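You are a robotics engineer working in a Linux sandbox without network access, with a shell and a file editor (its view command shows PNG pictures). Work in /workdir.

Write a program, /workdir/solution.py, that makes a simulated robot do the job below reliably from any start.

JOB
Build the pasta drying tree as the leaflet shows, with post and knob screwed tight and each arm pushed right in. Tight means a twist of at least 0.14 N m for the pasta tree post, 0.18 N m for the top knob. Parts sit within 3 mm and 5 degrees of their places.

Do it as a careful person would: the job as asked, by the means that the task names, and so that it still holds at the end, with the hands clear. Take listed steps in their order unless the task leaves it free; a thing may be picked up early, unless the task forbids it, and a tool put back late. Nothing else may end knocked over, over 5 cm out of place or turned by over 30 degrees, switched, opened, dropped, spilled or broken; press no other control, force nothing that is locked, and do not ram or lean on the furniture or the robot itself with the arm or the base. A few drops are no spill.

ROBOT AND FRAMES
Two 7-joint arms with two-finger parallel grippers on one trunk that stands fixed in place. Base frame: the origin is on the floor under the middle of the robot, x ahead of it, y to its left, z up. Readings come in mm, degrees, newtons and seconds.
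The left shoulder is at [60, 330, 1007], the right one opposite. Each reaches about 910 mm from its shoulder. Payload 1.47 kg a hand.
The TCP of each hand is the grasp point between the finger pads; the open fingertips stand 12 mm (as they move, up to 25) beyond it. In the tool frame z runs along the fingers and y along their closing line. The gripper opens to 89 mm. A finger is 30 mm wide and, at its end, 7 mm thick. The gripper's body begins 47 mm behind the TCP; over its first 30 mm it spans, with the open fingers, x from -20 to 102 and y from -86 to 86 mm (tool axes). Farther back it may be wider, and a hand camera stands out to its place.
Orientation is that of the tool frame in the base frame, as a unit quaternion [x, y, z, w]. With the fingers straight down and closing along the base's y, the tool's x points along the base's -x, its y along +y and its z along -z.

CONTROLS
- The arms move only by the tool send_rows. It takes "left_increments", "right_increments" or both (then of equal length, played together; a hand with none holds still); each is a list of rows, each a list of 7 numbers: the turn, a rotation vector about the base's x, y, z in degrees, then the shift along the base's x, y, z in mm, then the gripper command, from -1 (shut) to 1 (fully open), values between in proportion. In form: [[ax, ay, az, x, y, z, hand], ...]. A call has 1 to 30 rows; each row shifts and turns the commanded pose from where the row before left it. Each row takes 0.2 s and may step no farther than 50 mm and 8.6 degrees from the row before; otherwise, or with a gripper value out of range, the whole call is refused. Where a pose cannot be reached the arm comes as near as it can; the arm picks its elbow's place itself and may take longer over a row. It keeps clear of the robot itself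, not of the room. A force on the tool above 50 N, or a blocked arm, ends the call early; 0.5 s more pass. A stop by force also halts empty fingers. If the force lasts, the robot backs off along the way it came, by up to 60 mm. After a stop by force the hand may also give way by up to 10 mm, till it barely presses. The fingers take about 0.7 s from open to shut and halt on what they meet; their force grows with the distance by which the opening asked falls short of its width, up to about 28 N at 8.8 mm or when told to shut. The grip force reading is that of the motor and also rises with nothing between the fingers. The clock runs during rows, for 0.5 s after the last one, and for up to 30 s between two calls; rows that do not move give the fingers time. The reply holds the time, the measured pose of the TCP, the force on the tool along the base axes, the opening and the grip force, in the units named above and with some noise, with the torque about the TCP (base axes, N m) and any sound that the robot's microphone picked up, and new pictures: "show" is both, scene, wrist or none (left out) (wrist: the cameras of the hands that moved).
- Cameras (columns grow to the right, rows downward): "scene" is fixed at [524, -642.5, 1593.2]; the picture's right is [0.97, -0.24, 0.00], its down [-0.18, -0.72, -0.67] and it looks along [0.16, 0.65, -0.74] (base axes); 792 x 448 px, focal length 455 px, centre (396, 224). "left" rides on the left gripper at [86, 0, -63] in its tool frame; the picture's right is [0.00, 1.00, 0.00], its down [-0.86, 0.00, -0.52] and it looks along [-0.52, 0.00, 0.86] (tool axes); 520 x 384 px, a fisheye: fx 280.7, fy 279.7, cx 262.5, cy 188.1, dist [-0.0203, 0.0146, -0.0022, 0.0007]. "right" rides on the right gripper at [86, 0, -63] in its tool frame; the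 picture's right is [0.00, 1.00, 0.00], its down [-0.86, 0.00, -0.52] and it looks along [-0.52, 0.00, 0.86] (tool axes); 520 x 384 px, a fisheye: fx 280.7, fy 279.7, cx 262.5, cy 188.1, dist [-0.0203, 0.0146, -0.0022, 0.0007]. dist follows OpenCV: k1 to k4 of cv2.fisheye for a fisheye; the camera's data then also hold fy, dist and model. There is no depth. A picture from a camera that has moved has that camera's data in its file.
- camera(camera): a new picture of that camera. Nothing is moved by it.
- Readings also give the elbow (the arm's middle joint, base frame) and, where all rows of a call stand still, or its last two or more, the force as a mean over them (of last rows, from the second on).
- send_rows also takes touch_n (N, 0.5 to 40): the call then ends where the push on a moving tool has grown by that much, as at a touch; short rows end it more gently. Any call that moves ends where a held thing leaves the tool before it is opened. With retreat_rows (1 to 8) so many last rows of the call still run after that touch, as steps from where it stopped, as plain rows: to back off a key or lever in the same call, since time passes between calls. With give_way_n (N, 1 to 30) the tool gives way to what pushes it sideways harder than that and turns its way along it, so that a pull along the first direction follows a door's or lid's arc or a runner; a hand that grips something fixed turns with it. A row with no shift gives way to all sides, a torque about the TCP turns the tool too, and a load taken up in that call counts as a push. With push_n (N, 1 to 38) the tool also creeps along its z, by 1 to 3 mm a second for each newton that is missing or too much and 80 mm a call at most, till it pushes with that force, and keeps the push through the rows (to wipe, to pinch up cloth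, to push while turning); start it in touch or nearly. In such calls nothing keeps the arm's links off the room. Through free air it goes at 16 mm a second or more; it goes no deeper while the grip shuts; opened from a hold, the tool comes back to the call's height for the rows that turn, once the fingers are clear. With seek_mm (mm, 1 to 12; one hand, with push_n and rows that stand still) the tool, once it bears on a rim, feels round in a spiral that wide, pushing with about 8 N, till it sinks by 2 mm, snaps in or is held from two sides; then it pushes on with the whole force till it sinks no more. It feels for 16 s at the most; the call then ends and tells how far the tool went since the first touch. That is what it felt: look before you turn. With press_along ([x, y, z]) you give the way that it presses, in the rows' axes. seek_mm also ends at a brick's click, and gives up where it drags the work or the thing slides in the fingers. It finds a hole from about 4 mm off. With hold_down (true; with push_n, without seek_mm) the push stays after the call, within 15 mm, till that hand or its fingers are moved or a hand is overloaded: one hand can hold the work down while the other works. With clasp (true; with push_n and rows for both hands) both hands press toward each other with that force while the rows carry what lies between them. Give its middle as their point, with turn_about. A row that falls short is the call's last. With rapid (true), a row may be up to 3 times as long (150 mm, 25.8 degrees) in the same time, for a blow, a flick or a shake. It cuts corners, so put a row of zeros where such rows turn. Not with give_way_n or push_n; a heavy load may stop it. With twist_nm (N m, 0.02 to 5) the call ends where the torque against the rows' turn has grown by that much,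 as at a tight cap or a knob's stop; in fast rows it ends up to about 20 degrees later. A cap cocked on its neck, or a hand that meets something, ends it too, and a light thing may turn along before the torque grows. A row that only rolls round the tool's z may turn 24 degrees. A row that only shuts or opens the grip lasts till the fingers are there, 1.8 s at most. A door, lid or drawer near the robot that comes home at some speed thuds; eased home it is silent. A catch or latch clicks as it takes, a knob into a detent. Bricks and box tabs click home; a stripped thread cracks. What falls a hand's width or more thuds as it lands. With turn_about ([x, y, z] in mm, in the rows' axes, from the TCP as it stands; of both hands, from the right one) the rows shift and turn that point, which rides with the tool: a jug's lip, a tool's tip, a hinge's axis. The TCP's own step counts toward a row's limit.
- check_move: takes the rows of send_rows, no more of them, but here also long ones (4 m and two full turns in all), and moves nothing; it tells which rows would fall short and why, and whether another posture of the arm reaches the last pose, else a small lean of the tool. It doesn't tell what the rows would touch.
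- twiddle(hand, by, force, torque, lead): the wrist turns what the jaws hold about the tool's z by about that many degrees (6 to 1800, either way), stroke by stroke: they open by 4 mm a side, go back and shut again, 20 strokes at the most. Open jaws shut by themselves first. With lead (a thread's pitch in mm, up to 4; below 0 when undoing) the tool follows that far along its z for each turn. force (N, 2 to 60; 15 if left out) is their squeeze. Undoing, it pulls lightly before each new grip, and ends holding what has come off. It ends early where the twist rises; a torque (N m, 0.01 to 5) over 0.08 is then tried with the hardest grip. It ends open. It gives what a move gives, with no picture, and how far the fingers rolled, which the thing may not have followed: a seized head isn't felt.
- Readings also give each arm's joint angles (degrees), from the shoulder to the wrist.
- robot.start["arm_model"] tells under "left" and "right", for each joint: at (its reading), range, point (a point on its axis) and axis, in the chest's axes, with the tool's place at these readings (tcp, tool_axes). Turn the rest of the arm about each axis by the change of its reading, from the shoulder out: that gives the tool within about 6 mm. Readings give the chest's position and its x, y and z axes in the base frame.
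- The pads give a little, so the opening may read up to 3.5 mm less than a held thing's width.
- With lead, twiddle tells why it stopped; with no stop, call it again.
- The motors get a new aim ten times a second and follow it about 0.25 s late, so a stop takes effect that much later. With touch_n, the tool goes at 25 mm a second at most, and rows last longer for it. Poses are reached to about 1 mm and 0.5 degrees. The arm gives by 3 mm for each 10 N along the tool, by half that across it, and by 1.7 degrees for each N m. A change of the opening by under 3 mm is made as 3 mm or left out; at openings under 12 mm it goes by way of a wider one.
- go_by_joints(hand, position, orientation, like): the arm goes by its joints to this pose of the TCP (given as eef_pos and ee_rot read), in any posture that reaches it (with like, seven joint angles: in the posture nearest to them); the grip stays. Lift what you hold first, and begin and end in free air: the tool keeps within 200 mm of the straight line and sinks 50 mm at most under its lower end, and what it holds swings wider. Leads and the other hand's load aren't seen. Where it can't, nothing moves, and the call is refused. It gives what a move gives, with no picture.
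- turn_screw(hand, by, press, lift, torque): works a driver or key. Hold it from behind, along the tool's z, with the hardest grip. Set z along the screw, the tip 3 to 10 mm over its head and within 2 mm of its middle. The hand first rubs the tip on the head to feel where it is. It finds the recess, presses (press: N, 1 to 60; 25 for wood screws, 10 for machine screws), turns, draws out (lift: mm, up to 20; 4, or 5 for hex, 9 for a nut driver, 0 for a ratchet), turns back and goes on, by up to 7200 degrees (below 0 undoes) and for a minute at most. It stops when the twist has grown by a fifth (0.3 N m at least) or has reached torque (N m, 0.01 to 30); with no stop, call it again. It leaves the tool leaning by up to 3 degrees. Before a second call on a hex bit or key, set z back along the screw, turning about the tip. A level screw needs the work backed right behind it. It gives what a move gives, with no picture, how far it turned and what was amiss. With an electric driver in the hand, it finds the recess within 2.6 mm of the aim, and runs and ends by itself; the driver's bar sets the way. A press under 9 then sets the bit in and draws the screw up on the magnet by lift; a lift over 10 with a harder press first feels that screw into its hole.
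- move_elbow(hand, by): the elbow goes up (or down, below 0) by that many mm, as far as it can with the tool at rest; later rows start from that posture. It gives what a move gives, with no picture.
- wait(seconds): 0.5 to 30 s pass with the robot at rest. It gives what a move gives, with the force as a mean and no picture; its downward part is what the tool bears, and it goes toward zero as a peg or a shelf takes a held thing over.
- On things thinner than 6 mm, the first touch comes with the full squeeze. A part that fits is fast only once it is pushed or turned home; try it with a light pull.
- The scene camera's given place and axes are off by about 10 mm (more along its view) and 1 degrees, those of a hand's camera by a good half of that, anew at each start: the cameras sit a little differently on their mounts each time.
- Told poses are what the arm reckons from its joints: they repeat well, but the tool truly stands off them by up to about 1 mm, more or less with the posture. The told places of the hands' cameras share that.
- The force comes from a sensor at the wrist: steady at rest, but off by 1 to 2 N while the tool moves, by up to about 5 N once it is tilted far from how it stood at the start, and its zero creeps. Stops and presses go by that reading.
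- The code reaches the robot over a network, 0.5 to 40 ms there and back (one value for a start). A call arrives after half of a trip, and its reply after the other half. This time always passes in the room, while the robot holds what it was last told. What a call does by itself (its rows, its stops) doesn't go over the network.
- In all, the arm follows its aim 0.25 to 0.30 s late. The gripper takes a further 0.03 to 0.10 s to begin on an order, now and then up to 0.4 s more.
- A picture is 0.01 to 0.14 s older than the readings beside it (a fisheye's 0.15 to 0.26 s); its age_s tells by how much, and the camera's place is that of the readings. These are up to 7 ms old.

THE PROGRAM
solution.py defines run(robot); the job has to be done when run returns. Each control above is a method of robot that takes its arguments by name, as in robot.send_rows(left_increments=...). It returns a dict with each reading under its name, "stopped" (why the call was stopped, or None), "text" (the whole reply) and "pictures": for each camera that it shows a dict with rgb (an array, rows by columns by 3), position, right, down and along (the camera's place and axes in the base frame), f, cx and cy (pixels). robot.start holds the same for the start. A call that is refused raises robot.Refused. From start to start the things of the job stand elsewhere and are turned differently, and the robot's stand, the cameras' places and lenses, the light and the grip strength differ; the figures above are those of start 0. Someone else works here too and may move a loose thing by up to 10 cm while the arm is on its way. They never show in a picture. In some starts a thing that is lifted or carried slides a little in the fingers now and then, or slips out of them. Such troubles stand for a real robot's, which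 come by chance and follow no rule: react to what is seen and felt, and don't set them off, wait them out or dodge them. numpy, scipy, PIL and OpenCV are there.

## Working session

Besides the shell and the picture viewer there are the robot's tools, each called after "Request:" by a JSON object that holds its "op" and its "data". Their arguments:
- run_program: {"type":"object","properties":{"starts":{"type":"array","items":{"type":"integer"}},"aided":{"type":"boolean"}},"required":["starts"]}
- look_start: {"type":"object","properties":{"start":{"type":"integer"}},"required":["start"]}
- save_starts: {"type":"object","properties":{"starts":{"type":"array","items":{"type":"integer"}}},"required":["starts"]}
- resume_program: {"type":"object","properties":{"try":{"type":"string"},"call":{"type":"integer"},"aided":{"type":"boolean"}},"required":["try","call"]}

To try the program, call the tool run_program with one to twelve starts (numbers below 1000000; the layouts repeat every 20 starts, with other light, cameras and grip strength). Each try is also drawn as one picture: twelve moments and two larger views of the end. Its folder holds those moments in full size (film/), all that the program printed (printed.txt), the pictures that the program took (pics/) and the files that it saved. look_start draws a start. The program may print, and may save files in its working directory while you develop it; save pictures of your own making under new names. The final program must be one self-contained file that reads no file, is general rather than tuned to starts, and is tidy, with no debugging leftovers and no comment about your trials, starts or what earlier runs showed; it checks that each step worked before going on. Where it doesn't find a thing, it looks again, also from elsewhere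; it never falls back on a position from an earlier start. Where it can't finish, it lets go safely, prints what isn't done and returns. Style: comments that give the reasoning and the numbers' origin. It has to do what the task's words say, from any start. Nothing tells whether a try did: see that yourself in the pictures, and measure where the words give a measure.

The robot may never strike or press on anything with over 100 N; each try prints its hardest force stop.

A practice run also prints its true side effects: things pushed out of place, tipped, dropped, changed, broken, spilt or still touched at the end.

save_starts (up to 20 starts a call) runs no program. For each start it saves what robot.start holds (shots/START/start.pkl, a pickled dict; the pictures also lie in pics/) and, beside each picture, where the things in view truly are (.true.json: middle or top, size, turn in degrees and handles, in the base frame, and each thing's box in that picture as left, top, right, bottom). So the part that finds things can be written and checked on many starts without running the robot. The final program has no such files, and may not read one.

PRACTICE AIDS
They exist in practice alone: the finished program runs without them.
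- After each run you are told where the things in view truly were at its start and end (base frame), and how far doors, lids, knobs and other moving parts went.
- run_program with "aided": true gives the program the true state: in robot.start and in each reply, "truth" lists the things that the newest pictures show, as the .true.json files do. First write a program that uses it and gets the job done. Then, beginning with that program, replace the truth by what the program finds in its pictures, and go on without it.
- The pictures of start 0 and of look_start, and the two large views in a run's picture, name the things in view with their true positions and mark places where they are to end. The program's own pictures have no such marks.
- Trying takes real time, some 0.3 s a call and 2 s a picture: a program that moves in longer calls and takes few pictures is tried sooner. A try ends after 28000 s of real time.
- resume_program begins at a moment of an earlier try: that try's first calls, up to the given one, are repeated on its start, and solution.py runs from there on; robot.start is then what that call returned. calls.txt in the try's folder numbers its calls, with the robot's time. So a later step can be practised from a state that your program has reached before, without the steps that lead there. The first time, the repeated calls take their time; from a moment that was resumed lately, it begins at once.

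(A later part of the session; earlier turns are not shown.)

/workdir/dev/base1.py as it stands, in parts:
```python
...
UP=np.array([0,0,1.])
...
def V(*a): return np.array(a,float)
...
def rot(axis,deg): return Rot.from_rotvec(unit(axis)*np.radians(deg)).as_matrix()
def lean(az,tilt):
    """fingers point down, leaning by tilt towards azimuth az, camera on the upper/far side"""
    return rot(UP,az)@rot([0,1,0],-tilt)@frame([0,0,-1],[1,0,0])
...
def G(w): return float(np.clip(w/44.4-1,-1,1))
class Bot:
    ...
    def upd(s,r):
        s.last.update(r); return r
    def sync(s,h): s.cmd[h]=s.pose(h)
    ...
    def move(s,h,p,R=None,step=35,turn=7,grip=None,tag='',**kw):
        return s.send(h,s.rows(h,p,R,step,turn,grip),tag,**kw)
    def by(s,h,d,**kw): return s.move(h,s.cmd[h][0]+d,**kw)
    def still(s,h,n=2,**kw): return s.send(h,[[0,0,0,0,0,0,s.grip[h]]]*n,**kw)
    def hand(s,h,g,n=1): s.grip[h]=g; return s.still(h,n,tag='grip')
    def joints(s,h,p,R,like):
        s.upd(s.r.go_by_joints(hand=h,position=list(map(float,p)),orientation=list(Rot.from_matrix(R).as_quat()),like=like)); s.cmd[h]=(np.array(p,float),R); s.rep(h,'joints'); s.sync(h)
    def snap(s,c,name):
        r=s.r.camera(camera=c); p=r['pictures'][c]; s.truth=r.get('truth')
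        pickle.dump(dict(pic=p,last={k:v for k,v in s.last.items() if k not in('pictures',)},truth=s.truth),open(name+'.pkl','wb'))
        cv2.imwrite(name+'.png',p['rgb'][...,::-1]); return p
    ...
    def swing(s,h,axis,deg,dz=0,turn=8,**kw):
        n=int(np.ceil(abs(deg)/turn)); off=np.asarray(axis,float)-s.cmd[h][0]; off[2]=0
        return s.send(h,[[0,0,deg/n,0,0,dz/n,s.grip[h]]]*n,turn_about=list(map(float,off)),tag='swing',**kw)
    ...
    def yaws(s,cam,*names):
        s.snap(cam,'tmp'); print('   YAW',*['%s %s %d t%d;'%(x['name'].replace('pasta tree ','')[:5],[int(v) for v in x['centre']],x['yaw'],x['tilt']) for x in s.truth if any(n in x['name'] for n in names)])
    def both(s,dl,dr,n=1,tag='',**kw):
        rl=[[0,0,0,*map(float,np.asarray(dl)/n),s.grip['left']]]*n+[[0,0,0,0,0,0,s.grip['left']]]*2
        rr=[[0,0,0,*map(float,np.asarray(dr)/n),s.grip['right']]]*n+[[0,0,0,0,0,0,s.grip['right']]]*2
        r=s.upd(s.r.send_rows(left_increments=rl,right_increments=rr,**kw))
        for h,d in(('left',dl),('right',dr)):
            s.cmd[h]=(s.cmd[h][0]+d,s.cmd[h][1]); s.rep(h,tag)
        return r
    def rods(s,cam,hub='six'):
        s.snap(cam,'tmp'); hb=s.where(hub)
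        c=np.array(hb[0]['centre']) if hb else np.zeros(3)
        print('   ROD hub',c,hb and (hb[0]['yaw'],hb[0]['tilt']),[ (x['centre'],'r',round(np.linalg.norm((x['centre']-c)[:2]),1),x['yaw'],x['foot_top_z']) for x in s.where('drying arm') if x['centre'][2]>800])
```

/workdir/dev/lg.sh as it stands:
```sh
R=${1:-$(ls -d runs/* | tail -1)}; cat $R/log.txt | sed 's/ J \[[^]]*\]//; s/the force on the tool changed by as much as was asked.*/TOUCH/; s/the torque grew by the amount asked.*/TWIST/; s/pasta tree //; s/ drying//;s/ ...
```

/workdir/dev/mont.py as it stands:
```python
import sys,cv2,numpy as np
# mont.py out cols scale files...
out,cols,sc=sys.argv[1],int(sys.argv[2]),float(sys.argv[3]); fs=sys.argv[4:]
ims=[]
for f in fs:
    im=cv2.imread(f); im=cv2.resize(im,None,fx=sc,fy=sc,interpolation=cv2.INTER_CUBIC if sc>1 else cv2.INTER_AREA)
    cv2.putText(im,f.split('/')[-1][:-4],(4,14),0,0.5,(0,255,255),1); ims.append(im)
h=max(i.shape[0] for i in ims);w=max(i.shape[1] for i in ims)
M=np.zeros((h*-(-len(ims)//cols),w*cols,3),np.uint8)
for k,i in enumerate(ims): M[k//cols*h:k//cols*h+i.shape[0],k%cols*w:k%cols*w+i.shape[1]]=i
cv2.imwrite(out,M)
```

View /workdir/v/a.png

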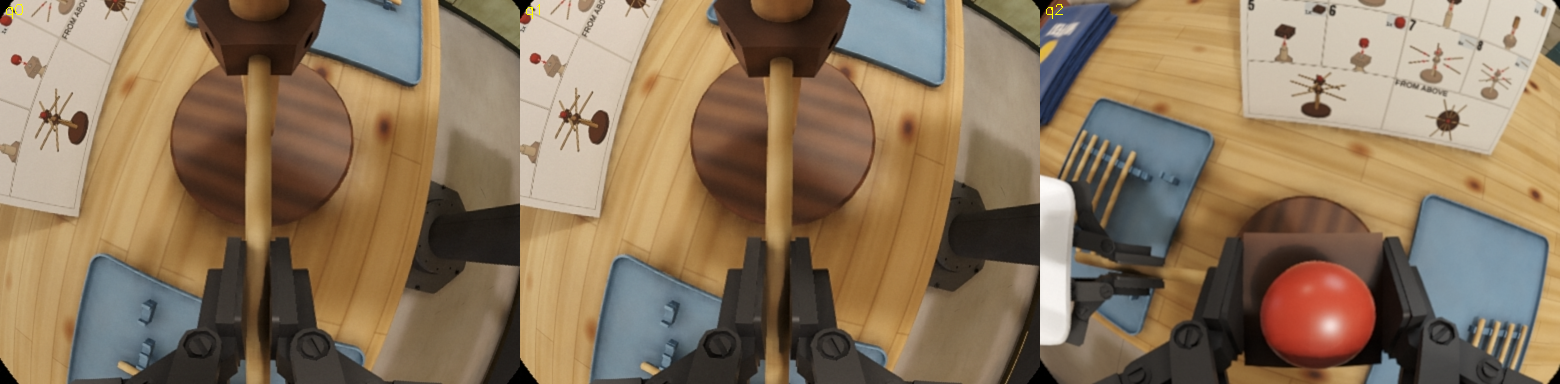

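```bash
cd /workdir && sed -i "s/'r',round(np.linalg.norm((x\['centre'\]-c)\[:2\]),1)/'r',float(round(np.linalg.norm((x['centre']-c)[:2]),1))/" dev/base1.py && cat > dev/e12.py <<'EOF'
def run(robot):
    b=Bot(robot); L,Rt='left','right'; b.grip[Rt]=G(60); b.grip[L]=-1
    c=V(696,75.6,0); A=('knob','hub','post','foot')
    b.by(L,V(-30,30,60)); b.sync(L); b.move(L,[560,300,1000])
    b.move(Rt,c+V(0,0,1080),lean(20,45),grip=G(66))
    b.joints(L,[640,351,900],lean(-1,40),[0,0,0,110,0,70,0])
    b.move(L,[649,351.5,830],lean(-1,40),grip=G(24))
    b.move(L,[649,351.5,773],step=12); b.hand(L,-1)
    b.by(L,V(0,0,60),step=15)
    az=108; u=rot(UP,az)@V(1,0,0)
    b.move(Rt,c+V(0,0,1018),step=15); b.hand(Rt,-1)
    b.move(L,[660,300,944]); b.move(L,c+u*(28+120+15)+V(0,0,944),lean(az-180,40))
    b.move(L,c+u*(28+120-17)+V(0,0,944),step=3); b.still(L); b.rods(L)
    k=0
    for d in (10,10,4,4,4,3,3,3):
        r=b.both(-u*d,u*d,n=3); b.rods(L); k+=d
        if np.linalg.norm(r['left_ft_force'][:2])>42 or r['stopped']: break
    b.both(u*(k-3),-u*(k-3),n=8); b.rods(L)
    for i in range(3):
        r=b.both(u*2.5,-u*1); b.rods(L)
    b.by(L,-u*8,step=2); b.still(L); b.rods(L)
    b.hand(L,G(24)); b.by(L,V(0,0,50)); b.rods(L); b.hand(Rt,G(66)); b.by(Rt,V(0,0,50)); b.sync(Rt); b.rods(Rt); b.snap('scene','s0'); b.snap(L,'q0')
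    b.upd(robot.wait(seconds=5)); b.rods(Rt)
    b.by(L,V(-60,120,60))
    b.move(Rt,c+V(0,0,1090),lean(60,30),grip=G(46)); b.move(Rt,c+V(0,0,1047),step=15); b.hand(Rt,-1); b.yaws(Rt,*A)
    for i in range(3):
        b.swing(Rt,c,-20,turn=4); b.yaws(Rt,*A); b.rods(Rt)
    b.hand(Rt,G(46)); b.by(Rt,V(0,0,50)); b.yaws(Rt,*A); b.rods(Rt)
EOF
cat dev/base1.py dev/e12.py > solution.py
```

```text
(no output)
```

Request:
{"op": "resume_program", "data": {"try": "runs/009_start0", "call": 373, "aided": true}}

```text
start 0: the program ran to its end; ended at 645 s after 70 calls; force stops 0; side effects: none; picture: runs/013_start0/film.png
truly, at the start (base frame, mm): pasta tree foot middle [699.0, 87.0, 761.0], turned -164.0 degrees; six-sided hub middle [596.0, -115.0, 757.0], turned -89.0 degrees; long drying arm middle [678.0, 526.0, 761.0], turned -1.0 degrees; long drying arm middle [677.0, 491.0, 761.0], turned -1.0 degrees; long drying arm middle [676.0, 456.0, 761.0], turned -1.0 degrees; long drying arm middle [676.0, 421.0, 761.0], turned -1.0 degrees; long drying arm middle [675.0, 386.0, 761.0], turned -1.0 degrees; long drying arm middle [674.0, 351.0, 761.0], turned -1.0 degrees; square hub middle [696.0, -113.0, 757.0], turned -89.0 degrees; short drying arm middle [632.0, -210.0, 761.0], turned 1.0 degrees; short drying arm middle [633.0, -245.0, 761.0], turned 1.0 degrees; short drying arm middle [634.0, -280.0, 761.0], turned 1.0 degrees; short drying arm middle [634.0, -315.0, 761.0], turned 1.0 degrees; spacer sleeve middle [791.0, -112.0, 766.0], turned -89.0 degrees; pasta tree post middle [673.0, 304.0, 766.0], turned -91.0 degrees; top knob middle [792.0, -202.0, 761.0], turned -89.0 degrees
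truly, at the end (base frame, mm): pasta tree foot middle [708.0, 75.0, 761.0], turned 163.0 degrees; six-sided hub middle [708.0, 74.0, 931.0], turned -92.0 degrees; long drying arm middle [678.0, 526.0, 761.0], turned -1.0 degrees; long drying arm middle [677.0, 491.0, 761.0], turned -1.0 degrees; long drying arm middle [677.0, 456.0, 761.0], turned -1.0 degrees; long drying arm middle [676.0, 421.0, 761.0], turned -1.0 degrees; long drying arm middle [675.0, 386.0, 761.0], turned -1.0 degrees; long drying arm middle [671.0, 230.0, 764.0], turned -54.0 degrees; square hub middle [709.0, 74.0, 1002.0], turned -91.0 degrees; short drying arm middle [633.0, -210.0, 761.0], turned 1.0 degrees; short drying arm middle [633.0, -245.0, 761.0], turned 1.0 degrees; short drying arm middle [634.0, -280.0, 761.0], turned 1.0 degrees; short drying arm middle [634.0, -315.0, 761.0], turned 1.0 degrees; spacer sleeve middle [708.0, 74.0, 967.0], turned -106.0 degrees; pasta tree post middle [708.0, 75.0, 898.0], turned -145.0 degrees; top knob middle [708.0, 75.0, 1032.0], turned 179.0 degrees
```

```bash
cd /workdir && bash dev/lg.sh | tail -n +12 | cut -c1-260
```

```text
 l at [645.9 231.2 944.3] e [0.3 0.6 0.3] a [ 0.1 -0.2  0.2] F [0.3, -1, -0.2] T [0.07, 0.03, 0.02] gap 9.6 27.8 t 596.2
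 l at [655.5 200.1 944.4] e [-0.  -0.1  0.4] a [ 0.2 -0.2  0.4] F [0.7, -1, 0] T [0.08, 0.02, 0.07] gap 9.6 28.0 t 598.9
 l at [655.5 200.1 944.3] e [-0.  -0.1  0.3] a [ 0.2 -0.2  0.4] F [0.7, -1, -0.1] T [0.08, 0.06, 0.01] gap 9.6 28.0 t 599.8
   ROD hub [697.  75. 931.] (-72, 0) [([663, 177, 931], 'r', 107.5, -72, [925, 937])]
 l at [658.  199.2 943.8] e [-0.6  8.5 -0.2] a [ 0.3 -0.   0.3] F [-5.4, 8.9, 1.6] T [0.04, 0.03, -0.22] gap 9.6 27.9 t 601.4
 r at [ 697.9   75.5 1018. ] e [ 5.  -9.6  0. ] a [-0.1 -0.1 -0.4] F [2.5, -10.8, 1.2] T [-0.02, 0.08, 0.2] gap 54.1 28.3 t 601.4
   ROD hub [698.  75. 931.] (-72, 0) [([665, 176, 931], 'r', 106.3, -72, [924, 937])]
 l at [660.2 198.6 943.2] e [-1.5 17.4 -0.8] a [0.9 0.1 0.8] F [-9.8, 18.6, 0.9] T [0.23, 0.1, -0.42] gap 9.9 27.7 t 602.9
 r at [ 700.6   76.7 1018.3] e [ 10.8 -17.9   0.3] a [-0.8 -0.4 -0.8] F [6.3, -18.8, 1.8] T [-0.28, 0, 0.3] gap 54.1 27.6 t 602.9
   ROD hub [700.  75. 932.] (-72, 1) [([668, 176, 930], 'r', 105.9, -72, [923, 937])]
 l at [661.8 194.4 942.6] e [-1.1 17.  -1.4] a [1.  0.2 0.8] F [-8.8, 18, 0.6] T [0.27, 0.08, -0.28] gap 9.9 27.4 t 604.5
 r at [ 700.1   79.4 1019.2] e [ 11.5 -19.    1.2] a [-1.3 -0.6 -1. ] F [6.7, -19.2, 2.5] T [-0.57, -0.02, 0.24] gap 54.1 27.9 t 604.5
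   ROD hub [700.  77. 932.] (-72, 1) [([667, 177, 930], 'r', 105.3, -72, [921, 938])]
 l at [663.4 189.4 942.5] e [-0.8 15.8 -1.5] a [1.  0.2 0.9] F [-7.6, 16.2, -0.6] T [0.34, 0.13, -0.24] gap 9.6 27.6 t 606.0
 r at [ 699.1   83.5 1020.6] e [ 11.8 -18.7   2.6] a [-1.6 -0.7 -1. ] F [6.6, -18.7, 4] T [-0.8, -0.12, 0.15] gap 54.1 27.9 t 606.0
   ROD hub [699.  80. 934.] (-72, 2) [([666, 180, 929], 'r', 105.3, -72, [919, 939])]
 l at [664.3 189.6 942.3] e [-1.1 19.8 -1.7] a [1.  0.4 0.6] F [-10.3, 20.6, 0.7] T [0.36, 0.12, -0.26] gap 9.6 28.1 t 607.5
 r at [ 699.4   84.2 1020.8] e [ 13.3 -21.8   2.8] a [-1.9 -0.7 -1.4] F [8.1, -22.4, 5] T [-0.83, -0.04, 0.18] gap 54.1 28.1 t 607.5
   ROD hub [700.  80. 934.] (-72, 3) [([667, 181, 929], 'r', 106.3, -72, [919, 939])]
 l at [666.  181.4 942.5] e [-0.3 14.5 -1.5] a [0.9 0.3 0.7] F [-5.8, 14.5, 0.2] T [0.29, 0.09, -0.08] gap 9.6 28.0 t 609.1
 r at [ 696.9   90.4 1023.3] e [ 11.7 -18.5   5.3] a [-1.9 -1.  -1.2] F [6.4, -18.5, 6.5] T [-0.96, -0.18, 0.07] gap 54.5 27.8 t 609.1
   ROD hub [698.  85. 936.] (-72, 4) [([665, 185, 928], 'r', 105.3, -71, [915, 941])]
 l at [666.8 181.9 942.6] e [-0.5 17.9 -1.4] a [0.9 0.3 0.7] F [-7.9, 18.7, 1] T [0.23, 0.11, -0.19] gap 9.9 27.9 t 610.6
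 r at [ 697.7   90.7 1023.3] e [ 13.4 -21.    5.3] a [-2.  -1.  -1.3] F [7, -21.7, 6.1] T [-0.97, -0.18, 0.16] gap 54.5 27.6 t 610.6
   ROD hub [699.  85. 936.] (-72, 4) [([665, 185, 928], 'r', 105.6, -72, [915, 941])]
 l at [667.8 181.2 942.7] e [-0.4 20.  -1.3] a [1.  0.4 0.9] F [-10, 20.8, 1.2] T [0.29, 0.18, -0.26] gap 9.6 27.7 t 612.1
 r at [ 698.4   91.2 1023.5] e [ 15.1 -23.4   5.5] a [-2.1 -1.2 -1.5] F [8.6, -23.2, 7.2] T [-1.01, -0.2, 0.13] gap 54.5 28.0 t 612.1
   ROD hub [699.  85. 936.] (-72, 4) [([666, 186, 928], 'r', 106.3, -72, [914, 941])]
 l at [655.5 196.9 944. ] e [-0.9 -0.4 -0. ] a [-0.  -0.1 -0.1] F [0.3, -1.5, 0] T [0.14, 0.01, 0.03] gap 9.9 27.8 t 614.7
 r at [ 696.    81.9 1018. ] e [0.9 3.4 0. ] a [ 0.8  0.1 -0.1] F [3.3, 2.2, 0.5] T [0.27, 0.16, -0.07] gap 54.5 27.8 t 614.7
   ROD hub [696.  81. 931.] (-71, 1) [([654, 201, 931], 'r', 127.1, -72, [923, 938])]
 l at [655.2 198.9 944.1] e [-0.5 -0.8  0.1] a [-0.  -0.1 -0.1] F [0.4, -1.3, -0.3] T [0.08, 0.03, 0.01] gap 9.9 27.0 t 615.8
 r at [ 696.    81.2 1018. ] e [0.6 3.7 0. ] a [0.9 0.  0.1] F [3.1, 2.8, 0.7] T [0.32, 0.15, -0.1] gap 54.5 27.8 t 615.8
   ROD hub [696.  81. 931.] (-71, 1) [([654, 203, 930], 'r', 129, -72, [923, 938])]
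 l at [653.8 201.5 944.3] e [-1.1 -0.6  0.3] a [-0.  -0.1 -0.1] F [0.2, -1.5, 0] T [0.13, 0, 0.03] gap 9.9 28.1 t 616.9
 r at [ 695.9   80.8 1018.1] e [0.2 4.2 0.1] a [1.  0.  0.1] F [2.7, 3.3, 0.7] T [0.34, 0.14, -0.1] gap 54.5 27.5 t 616.9
   ROD hub [696.  81. 931.] (-71, 1) [([652, 206, 930], 'r', 132.5, -72, [923, 938])]
 l at [653.4 203.7 943.8] e [-0.7 -0.8 -0.2] a [-0.  -0.1 -0.1] F [0.2, -1.6, 0] T [0.15, 0.02, 0.03] gap 9.9 27.5 t 618.1
 r at [ 695.8   80.4 1018.3] e [-0.2  4.8  0.3] a [ 1.  -0.1  0.1] F [2.8, 3.5, 0.6] T [0.38, 0.14, -0.09] gap 54.1 27.7 t 618.1
   ROD hub [696.  81. 932.] (-71, 1) [([652, 208, 930], 'r', 134.4, -72, [922, 938])]
 l at [656.3 195.9 944.1] e [-0.3 -1.   0.1] a [-0.  -0.1 -0.1] F [0.3, -1.2, 0.1] T [0.11, 0.02, 0.03] gap 9.9 27.9 t 619.4
 l at [656.2 195.8 944.1] e [-0.4 -1.1  0.1] a [ 0.1  0.  -0.1] F [0.3, -1.2, -0.1] T [0.09, 0.02, 0.03] gap 9.9 27.9 t 620.3
   ROD hub [696.  80. 932.] (-71, 1) [([655, 200, 931], 'r', 126.8, -72, [923, 938])]
grip l at [656.3 195.9 944. ] e [-0.3 -1.  -0. ] a [ 0.1  0.  -0.1] F [0.5, -1.1, 0] T [0.08, 0.04, 0.01] gap 23.8 0.1 t 621.3 heard: thud
 l at [655.4 196.1 994. ] e [-1.2 -0.8 -0. ] a [ 0.2 -0.  -0.1] F [0.4, -1.3, -0.2] T [0.09, 0.02, 0.01] gap 23.8 0.0 t 622.2
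   ROD hub [696.  80. 932.] (-71, 1) []
grip r at [ 696.1   79.9 1017.9] e [ 0.1  4.3 -0.1] a [1.  0.1 0.1] F [0.4, -0.1, 0.2] T [0.01, 0.07, 0.01] gap 66.3 0.0 t 623.5
 r at [ 697.3   76.4 1068. ] e [1.3 0.8 0. ] a [ 0.3 -0.1  0.2] F [0.3, -0.3, 0] T [0.05, 0.04, 0.02] gap 66.3 0.0 t 624.4
   ROD hub [697.  81. 931.] (-71, 0) []
   ROD hub [697.  81. 931.] (-71, 0) []
 l at [ 596.3  315.3 1054.2] e [-0.3 -1.6  0.2] a [-0.  -0.1 -0.1] F [0, -1.4, 0.3] T [0.13, -0.01, 0.05] gap 23.8 0.1 t 632.3
 r at [ 695.7   76.3 1090. ] e [-0.3  0.7  0. ] a [ 0.  -0.1 -0.1] F [-0.1, 0.2, 0.4] T [-0.06, 0.01, -0.02] gap 46.5 0.1 t 634.2
 r at [ 696.1   75.5 1047.4] e [ 0.1 -0.1  0.4] a [ 0.  -0.1 -0.1] F [0.1, 0.1, 0.4] T [-0.04, 0.04, -0.02] gap 46.5 0.1 t 635.3
grip r at [ 695.    76.4 1046. ] e [-1.   0.8 -1. ] a [-0.1  0.1 -0. ] F [-2, 0.7, 0.1] T [0, 0.01, 0.03] gap 33.7 27.9 t 636.5
   YAW foot [697, 81, 761] -176 t0; six-s [698, 81, 931] -71 t0; squar [698, 81, 1002] -70 t0; post [697, 81, 898] -124 t0; top k [698, 81, 1032] -143 t0;
swing r at [ 695.6   75.8 1045.8] e [-0.4  0.2 -1.2] a [-0.1  0.1  0.4] F [0.4, 0.7, 0.3] T [-0.01, 0.02, 0.36] gap 34.0 28.1 t 638.0
   YAW foot [700, 79, 761] 180 t0; six-s [700, 79, 931] -75 t0; squar [700, 79, 1002] -75 t0; post [700, 79, 898] -128 t0; top k [700, 79, 1032] -162 t0;
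   ROD hub [700.  79. 931.] (-75, 0) []
swing r at [ 696.    75.7 1045.7] e [-0.   0.1 -1.3] a [ 0.1 -0.   0.5] F [-0.2, 0.9, 0.1] T [-0.02, 0.14, 0.17] gap 34.0 28.0 t 640.3
   YAW foot [701, 78, 761] 171 t0; six-s [701, 77, 931] -84 t0; squar [702, 77, 1002] -83 t0; post [701, 78, 898] -137 t0; top k [701, 78, 1032] -173 t0;
   ROD hub [701.  77. 931.] (-84, 0) []
swing r at [ 697.2   74.5 1046.8] e [ 1.2 -1.1 -0.2] a [-0.1  0.1 -0.3] F [2.4, 0, 0.3] T [0.04, 0.02, -0.03] gap 32.3 28.0 t 641.8
   YAW foot [708, 75, 762] 163 t0; six-s [707, 74, 932] -92 t0; squar [707, 74, 1003] -91 t1; post [707, 74, 899] -145 t0; top k [706, 74, 1033] 179 t1;
   ROD hub [707.  74. 932.] (-92, 0) []
grip r at [ 695.9   75.1 1046.2] e [-0.1 -0.5 -0.8] a [-0.2  0.1 -0.3] F [0.3, 0.2, 0.1] T [-0.02, 0.04, -0.04] gap 45.5 0.0 t 643.6
 r at [ 695.4   75.5 1096.5] e [-0.6 -0.1 -0.5] a [-0.1  0.2 -0.3] F [0.6, 0, -0.1] T [0, 0.07, -0.03] gap 45.5 0.1 t 644.5
   YAW foot [708, 75, 761] 163 t0; six-s [708, 74, 931] -92 t0; squar [709, 74, 1002] -91 t0; post [708, 75, 898] -145 t0; top k [708, 75, 1032] 179 t0;
   ROD hub [708.  74. 931.] (-92, 0) []
```

View /workdir/runs/013_start0/film.png

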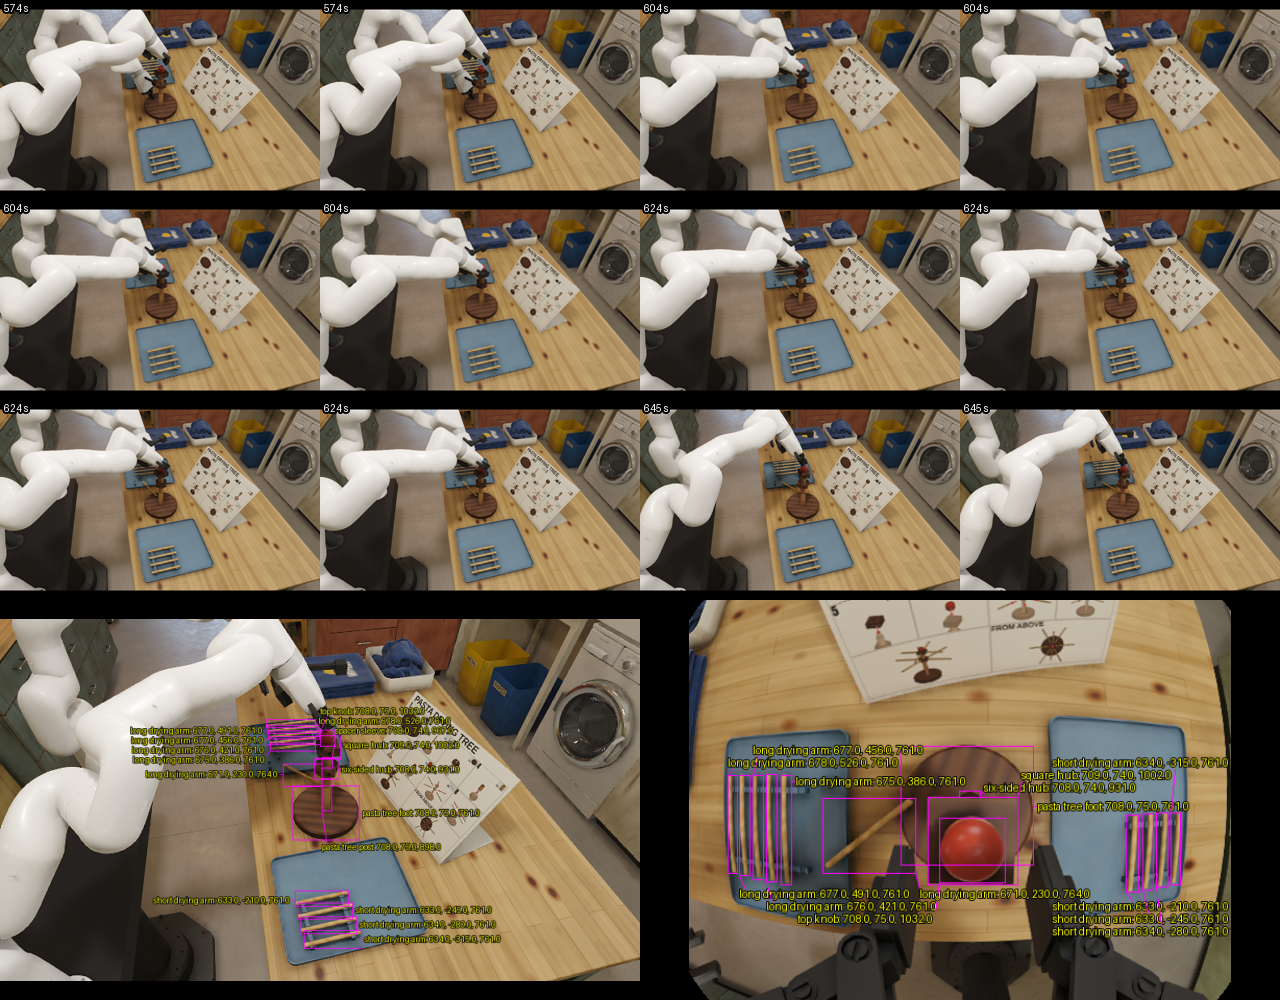

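```bash
cd /workdir && cat > dev/e13.py <<'EOF'
def run(robot):
    b=Bot(robot); L,Rt='left','right'; b.grip[Rt]=G(60); b.grip[L]=-1
    c=V(696,75.6,0); A=('knob','hub','post','foot')
    b.by(L,V(-30,30,60)); b.sync(L); b.move(L,[560,300,1000])
    b.move(Rt,[560,26,1100],lean(20,50),grip=G(50))
    b.joints(L,[640,351,900],lean(-1,40),[0,0,0,110,0,70,0])
    b.move(L,[674,351.2,830],lean(-1,40),grip=G(24))
    b.move(L,[674,351.2,773],step=12); b.hand(L,-1)
    b.by(L,V(0,0,60),step=15)
    az=108; u=rot(UP,az)@V(1,0,0); w=rot(UP,18)@V(1,0,0)
    b.move(L,[660,300,944]); b.move(L,c+u*(28+95+15)+V(0,0,944),lean(az-180,40))
    b.move(L,c+u*(28+95-5)+V(0,0,944),step=3); b.by(L,-u*20,step=1,touch_n=2.5); b.rods(L)
    b.hand(L,G(24)); b.by(L,V(0,0,50)); b.rods(L); b.snap(L,'q0')
    b.upd(robot.wait(seconds=5)); b.rods(L)
    b.move(Rt,c-w*90+V(0,0,975),lean(18,80)); b.move(Rt,c-w*5+V(0,0,968),step=10,touch_n=5); b.hand(Rt,-1); b.snap(Rt,'q1')
    b.move(L,c+u*235+V(0,0,1000),lean(az-180,0),grip=-1); b.move(L,c+u*235+V(0,0,940),step=15)
    b.by(L,-u*30,step=2,touch_n=3); b.rods(L)
    k=0
    for d in (8,8,5,5,4,4,3,3,3):
        r=b.both(-u*d,u*d,n=3); b.rods(L); k+=d
        if np.linalg.norm(r['left_ft_force'][:2])>41 or r['stopped']: break
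    b.snap('scene','s0')
    b.both(u*(k+5),-u*(k),n=8); b.rods(L)
    b.move(L,c+u*235+V(0,0,1000),grip=G(24)); b.move(L,c+u*150+V(0,0,1000),lean(az-180,40)); b.move(L,c+u*150+V(0,0,943),step=10); b.hand(L,-1)
    for i in range(4):
        r=b.both(u*2.5,-u*0); b.rods(L)
EOF
cat dev/base1.py dev/e13.py > solution.py
```

```text
(no output)
```

Request:
{"op": "resume_program", "data": {"try": "runs/009_start0", "call": 373, "aided": true}}

```text
start 0: the program ran to its end; ended at 642 s after 54 calls; force stops 0; side effects: pasta long is still touched; pasta spacer is still touched; picture: runs/014_start0/film.png
truly, at the start (base frame, mm): pasta tree foot middle [699.0, 87.0, 761.0], turned -164.0 degrees; six-sided hub middle [596.0, -115.0, 757.0], turned -89.0 degrees; long drying arm middle [678.0, 526.0, 761.0], turned -1.0 degrees; long drying arm middle [677.0, 491.0, 761.0], turned -1.0 degrees; long drying arm middle [676.0, 456.0, 761.0], turned -1.0 degrees; long drying arm middle [676.0, 421.0, 761.0], turned -1.0 degrees; long drying arm middle [675.0, 386.0, 761.0], turned -1.0 degrees; long drying arm middle [674.0, 351.0, 761.0], turned -1.0 degrees; square hub middle [696.0, -113.0, 757.0], turned -89.0 degrees; short drying arm middle [632.0, -210.0, 761.0], turned 1.0 degrees; short drying arm middle [633.0, -245.0, 761.0], turned 1.0 degrees; short drying arm middle [634.0, -280.0, 761.0], turned 1.0 degrees; short drying arm middle [634.0, -315.0, 761.0], turned 1.0 degrees; spacer sleeve middle [791.0, -112.0, 766.0], turned -89.0 degrees; pasta tree post middle [673.0, 304.0, 766.0], turned -91.0 degrees; top knob middle [792.0, -202.0, 761.0], turned -89.0 degrees
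truly, at the end (base frame, mm): pasta tree foot middle [713.0, 47.0, 761.0], turned -174.0 degrees; six-sided hub middle [714.0, 46.0, 931.0], turned -69.0 degrees; long drying arm middle [678.0, 526.0, 761.0], turned -1.0 degrees; long drying arm middle [677.0, 491.0, 761.0], turned -1.0 degrees; long drying arm middle [676.0, 456.0, 761.0], turned -1.0 degrees; long drying arm middle [676.0, 421.0, 761.0], turned -1.0 degrees; long drying arm middle [675.0, 386.0, 761.0], turned -1.0 degrees; long drying arm middle [676.0, 156.0, 927.0], turned -71.0 degrees; square hub middle [714.0, 46.0, 1002.0], turned -68.0 degrees; short drying arm middle [633.0, -210.0, 761.0], turned 1.0 degrees; short drying arm middle [633.0, -245.0, 761.0], turned 1.0 degrees; short drying arm middle [634.0, -280.0, 761.0], turned 1.0 degrees; short drying arm middle [634.0, -315.0, 761.0], turned 1.0 degrees; spacer sleeve middle [714.0, 46.0, 966.0], turned -84.0 degrees; pasta tree post middle [713.0, 47.0, 898.0], turned -122.0 degrees; top knob middle [714.0, 47.0, 1032.0], turned -140.0 degrees
```

```bash
cd /workdir && bash dev/lg.sh | tail -n +9 | cut -c1-260; cd runs/014_start0; python3 ../../dev/mont.py ../../v/a.png 3 1 q0.png q1.png s0.png
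```

```text
 l at [660.  300.9 943.8] e [ 0.   0.9 -0.2] a [-0.  -0.1  0.1] F [-0.2, -0.7, 0.1] T [0.08, 0, 0.1] gap 9.6 27.7 t 590.6
 l at [653.7 206.7 944.3] e [ 0.3 -0.1  0.3] a [ 0.1 -0.1  0.6] F [0.1, -1, 0.2] T [0.09, 0.01, 0.02] gap 9.6 28.0 t 593.4
 l at [659.5 190.3 943.6] e [-0.   2.5 -0.4] a [0.2 0.  0.3] F [-2.4, 1.6, 0.6] T [0.15, 0.03, -0.06] gap 9.6 27.7 t 595.3
 l at [664.  175.8 943.8] e [-1.7  7.  -0.2] a [ 0.1 -0.   0.5] F [0.9, -0.2, 0.1] T [0.13, 0.04, 0.08] gap 9.6 27.8 t 598.9 stopped in row 15 (left hand): TOUCH
   ROD hub [697.  76. 931.] (-73, 0) [([664, 176, 931], 'r', 105.3, -71, [925, 937])]
grip l at [663.9 175.4 943.7] e [-0.1 -0.4 -0.1] a [0. 0. 0.] F [0.5, -1.4, 0.2] T [0.13, 0.06, 0] gap 23.8 0.2 t 599.8
 l at [663.5 175.6 993.8] e [-0.5 -0.2  0. ] a [ 0.1 -0.1  0. ] F [0.5, -1.1, -0.2] T [0.05, 0.04, -0.01] gap 23.8 0.1 t 600.7
   ROD hub [697.  76. 931.] (-73, 0) [([663, 177, 928], 'r', 106.6, -71, [918, 937])]
   ROD hub [697.  76. 931.] (-73, 0) [([663, 177, 928], 'r', 106.6, -71, [918, 937])]
 r at [610.4  48.  974.4] e [-0.   0.2 -0.6] a [0.3 0.1 0.1] F [0.3, -0.3, 0.3] T [0.02, 0.04, 0.04] gap 49.5 0.0 t 608.2
 r at [692.1  73.9 967. ] e [ 0.9 -0.2 -1. ] a [ 0.3  0.1 -0.1] F [0.3, 0, 0.4] T [0, 0.06, 0.01] gap 49.5 0.0 t 612.1
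grip r at [691.9  74.2 966.9] e [ 0.7  0.1 -1.1] a [0.2 0.  0. ] F [0.1, 1.2, 0.2] T [-0.02, 0.03, 0] gap 26.7 27.8 t 613.2
 l at [622.4 299.1 999.6] e [-1.   0.  -0.4] a [-0.2  0.3  0.1] F [0.1, -0.7, -0.4] T [0.1, 0.01, -0.01] gap 0.0 22.8 t 615.0
 l at [622.6 299.3 939.3] e [-0.8  0.2 -0.7] a [-0.1  0.3  0.1] F [0.4, -0.5, 0.2] T [0.08, 0.05, 0] gap 0.0 22.8 t 616.3
 l at [629.  280.3 939.2] e [-3.7  9.7 -0.8] a [-0.   0.2  0.1] F [0, 0, 0.4] T [0.1, 0.03, 0] gap 0.0 22.2 t 619.3 stopped in row 12 (left hand): TOUCH
   ROD hub [697.  76. 931.] (-73, 0) [([664, 176, 928], 'r', 105.3, -71, [918, 937])]
 l at [630.7 280.7 938.9] e [-0.8  8.  -0.3] a [0.4 0.1 0.4] F [-3, 9, 0.9] T [0.17, 0.02, 0] gap 0.0 21.3 t 620.8
 r at [692.2  74.6 966.9] e [ 3.4 -7.1 -1.1] a [ 0.1  0.1 -0.2] F [-1.3, -7.4, 1.1] T [0.01, 0.12, 0.13] gap 26.7 28.2 t 620.8
   ROD hub [697.  76. 931.] (-73, 0) [([665, 177, 927], 'r', 105.9, -72, [918, 937])]
 l at [632.3 278.6 938.7] e [-1.6 13.5 -0.5] a [0.7 0.4 0.8] F [-4.8, 15.5, 0.5] T [0.21, 0.11, 0] gap 0.0 21.5 t 622.4
 r at [694.8  73.2 967.5] e [  8.5 -16.1  -0.5] a [-0.2  0.1 -0.7] F [0.1, -15.9, 1.7] T [-0.08, 0.19, 0.22] gap 26.7 28.2 t 622.4
   ROD hub [700.  74. 931.] (-73, 0) [([667, 175, 928], 'r', 106.3, -72, [917, 938])]
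 l at [633.1 277.7 938.4] e [-2.4 17.4 -0.8] a [1.  0.6 1.1] F [-6.9, 19.5, 0.2] T [0.31, 0.08, 0] gap 0.0 22.0 t 623.9
 r at [696.4  73.2 967.7] e [ 11.6 -20.8  -0.3] a [-0.4 -0.1 -1.2] F [1.7, -20.8, 2.7] T [-0.11, 0.22, 0.22] gap 26.7 27.3 t 623.9
   ROD hub [701.  74. 932.] (-72, 1) [([668, 175, 927], 'r', 106.3, -71, [917, 938])]
 l at [634.2 277.  937.9] e [-2.8 21.4 -1.3] a [1.2 0.7 1.5] F [-8.2, 24.1, 0.6] T [0.38, 0.11, 0] gap 0.0 21.8 t 625.4
 r at [698.2  72.9 967.9] e [ 15.  -25.9  -0.1] a [-0.5 -0.2 -1.8] F [4.2, -24.8, 2.2] T [-0.15, 0.18, 0.16] gap 26.7 28.4 t 625.4
   ROD hub [703.  74. 932.] (-71, 1) [([669, 174, 927], 'r', 105.6, -71, [916, 938])]
 l at [634.5 276.  937.4] e [-3.8 24.2 -1.8] a [1.4 0.7 1.6] F [-9.7, 27.4, 0.3] T [0.43, 0.15, -0.01] gap 0.0 22.1 t 627.0
 r at [699.7  72.5 967.7] e [ 17.7 -30.1  -0.3] a [-0.6 -0.3 -2. ] F [6.3, -28, 1.8] T [-0.12, 0.16, 0.16] gap 27.1 27.4 t 627.0
   ROD hub [704.  73. 932.] (-70, 1) [([670, 173, 927], 'r', 105.6, -71, [916, 938])]
 l at [635.  275.6 937.3] e [-4.5 27.6 -1.9] a [1.5 0.9 1.6] F [0.1, -0.3, 0.2] T [0.09, 0.02, -0.01] gap 0.0 22.1 t 629.0 stops so far: 1 stopped in row 5 (right hand): the arm was blocked; the commanded pose is now the measured one
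 r at [701.1  71.5 967.7] e [ 20.4 -34.9  -0.3] a [-0.5 -0.4 -2.5] F [-1.4, -2.2, 0.3] T [0.17, -0.04, 0.06] gap 27.1 27.7 t 629.0 stops so far: 1 stopped in row 5 (right hand): the arm was blocked; the commanded pose is now the measured one
   ROD hub [705.  72. 932.] (-70, 1) [([670, 172, 927], 'r', 105.9, -71, [916, 938])]
 l at [622.9 313.  936.6] e [-4.6 27.9 -2.6] a [1.5 0.9 1.8] F [0.1, -0.3, 0.4] T [0.05, 0, 0] gap 0.0 22.3 t 631.6 stops so far: 1
 r at [709.5  45.4 967.1] e [ 18.3 -28.7  -0.9] a [-0.3 -0.4 -2. ] F [-1.4, 3.1, 0.2] T [0.28, -0.1, 0.14] gap 27.1 28.2 t 631.6 stops so far: 1
   ROD hub [714.  46. 931.] (-69, 0) [([678, 146, 927], 'r', 106.3, -70, [917, 937])]
 l at [619.4 327.  997.9] e [-4.  27.9 -2.1] a [1.5 0.9 1.8] F [0.3, -0.4, 0.3] T [0.05, 0.04, 0] gap 24.1 0.1 t 632.5 stops so far: 1
 l at [645.4 245.6 997.2] e [-4.2 27.3 -2.8] a [1.2 2.  1.2] F [0.1, -1.1, -0.3] T [0.06, 0.01, 0.02] gap 24.1 0.1 t 634.4 stops so far: 1
 l at [645.8 245.4 940.7] e [-3.8 27.1 -2.3] a [1.2 2.  1.2] F [0, -0.9, 0.3] T [0.1, 0, 0.04] gap 24.1 0.1 t 636.1 stops so far: 1
grip l at [645.7 245.5 940.6] e [-3.9 27.2 -2.4] a [1.2 2.  1.2] F [0, -1.2, 0.1] T [0.11, -0.01, 0.06] gap 9.9 28.2 t 637.0 stops so far: 1
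 l at [645.  248.2 940.6] e [-3.9 27.6 -2.4] a [1.2 2.  1.1] F [0.2, -1.4, 0.2] T [0.14, 0.03, 0.02] gap 9.9 28.2 t 638.1 stops so far: 1
 r at [709.6  45.3 967.1] e [ 18.4 -28.8  -0.9] a [-0.1 -0.4 -2.1] F [-1.5, 3.1, 0.2] T [0.32, -0.03, 0.06] gap 27.1 28.1 t 638.1 stops so far: 1
   ROD hub [714.  46. 931.] (-69, 0) [([678, 149, 927], 'r', 109.1, -71, [918, 937])]
 l at [644.2 250.7 940.5] e [-3.9 27.7 -2.5] a [1.2 2.  1.1] F [0.1, -1.1, 0.1] T [0.1, 0.03, -0.02] gap 9.9 28.3 t 639.3 stops so far: 1
 r at [709.6  45.3 967.1] e [ 18.4 -28.8  -0.9] a [-0.2 -0.4 -2.2] F [-1.5, 3.1, 0.1] T [0.34, -0.05, 0.08] gap 27.1 28.0 t 639.3 stops so far: 1
   ROD hub [714.  46. 931.] (-69, 0) [([677, 151, 927], 'r', 111.3, -71, [917, 937])]
 l at [643.6 252.9 940.5] e [-3.7 27.5 -2.5] a [1.2 2.  1.1] F [-0.2, -1.2, 0.2] T [0.12, -0.01, 0.03] gap 9.9 28.1 t 640.4 stops so far: 1
 r at [709.6  45.3 967.1] e [ 18.4 -28.8  -0.9] a [-0.2 -0.4 -2.2] F [-1.5, 3.1, 0.2] T [0.33, -0.03, 0.05] gap 27.1 27.6 t 640.4 stops so far: 1
   ROD hub [714.  46. 931.] (-69, 0) [([677, 154, 927], 'r', 114.2, -71, [917, 937])]
 l at [642.9 255.4 940.4] e [-3.7 27.6 -2.6] a [1.2 2.  1.1] F [0.2, -1, 0] T [0.08, 0.02, 0] gap 9.9 28.0 t 641.5 stops so far: 1
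 r at [709.6  45.2 967.1] e [ 18.4 -28.9  -0.9] a [-0.2 -0.4 -2.2] F [-1.5, 3.1, 0.2] T [0.33, -0.03, 0.06] gap 27.1 27.2 t 641.5 stops so far: 1
   ROD hub [714.  46. 931.] (-69, 0) [([676, 156, 927], 'r', 116.4, -71, [917, 937])]
```

View /workdir/v/a.png

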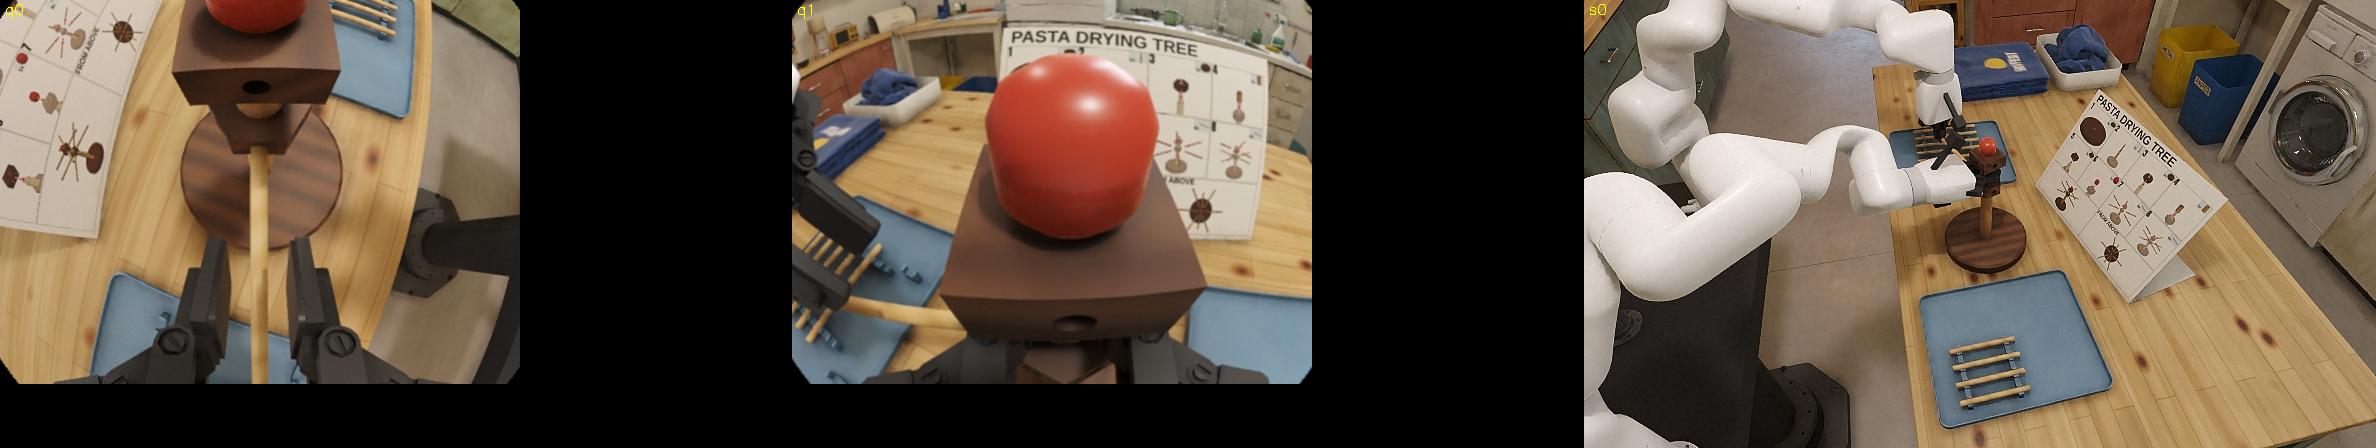

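```bash
cd /workdir && ls runs/00[2-8]*/*.png | grep -v film | tr '\n' ' '
```

```text
runs/002_start0/l0.png runs/002_start0/l1.png runs/002_start0/l2.png runs/002_start0/l3.png runs/002_start0/p0.png runs/002_start0/p1.png runs/002_start0/p2.png runs/002_start0/p3.png runs/002_start0/p4.png runs/002_start0/r0.png runs/002_start0/r1.png runs/002_start0/r2.png runs/002_start0/r3.png runs/002_start0/r4.png runs/002_start0/r5.png runs/002_start0/r6.png runs/002_start0/s0.png runs/003_start0/l0.png runs/003_start0/l1.png runs/003_start0/l2.png runs/003_start0/l3.png runs/003_start0/l4.png runs/003_start0/l5.png runs/003_start0/l6.png runs/003_start0/l7.png runs/003_start0/l8.png runs/003_start0/s0.png runs/004_start0/a0.png runs/004_start0/a1.png runs/004_start0/a2.png runs/004_start0/a3.png runs/004_start0/a4.png runs/004_start0/a5.png runs/004_start0/a6.png runs/004_start0/a7.png runs/004_start0/a8.png runs/005_start0/a0.png runs/005_start0/a1.png runs/005_start0/a2.png runs/005_start0/a3.png runs/005_start0/a4.png runs/006_start0/a0.png runs/006_start0/a1.png runs/006_start0/a2.png runs/006_start0/a3.png runs/006_start0/h0.png runs/006_start0/s0.png runs/007_start0/p0.png runs/007_start0/p1.png runs/007_start0/p2.png runs/007_start0/q0.png runs/007_start0/q1.png runs/007_start0/q2.png runs/007_start0/r0.png runs/007_start0/r1.png runs/007_start0/r2.png runs/007_start0/s0.png runs/007_start0/s1.png runs/007_start0/s2.png runs/007_start0/t0.png runs/007_start0/t1.png runs/007_start0/t2.png runs/008_start0/a2.png runs/008_start0/a3.png runs/008_start0/p0.png runs/008_start0/q0.png runs/008_start0/r0.png runs/008_start0/s0.png runs/008_start0/t0.png 
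```

```bash
cd /workdir/runs/002_start0 && python3 ../../dev/mont.py ../../v/a.png 4 0.9 l0.png l1.png l2.png l3.png p0.png p1.png p2.png p3.png p4.png r0.png r1.png r2.png r3.png r4.png r5.png r6.png
```

```text
(no output)
```

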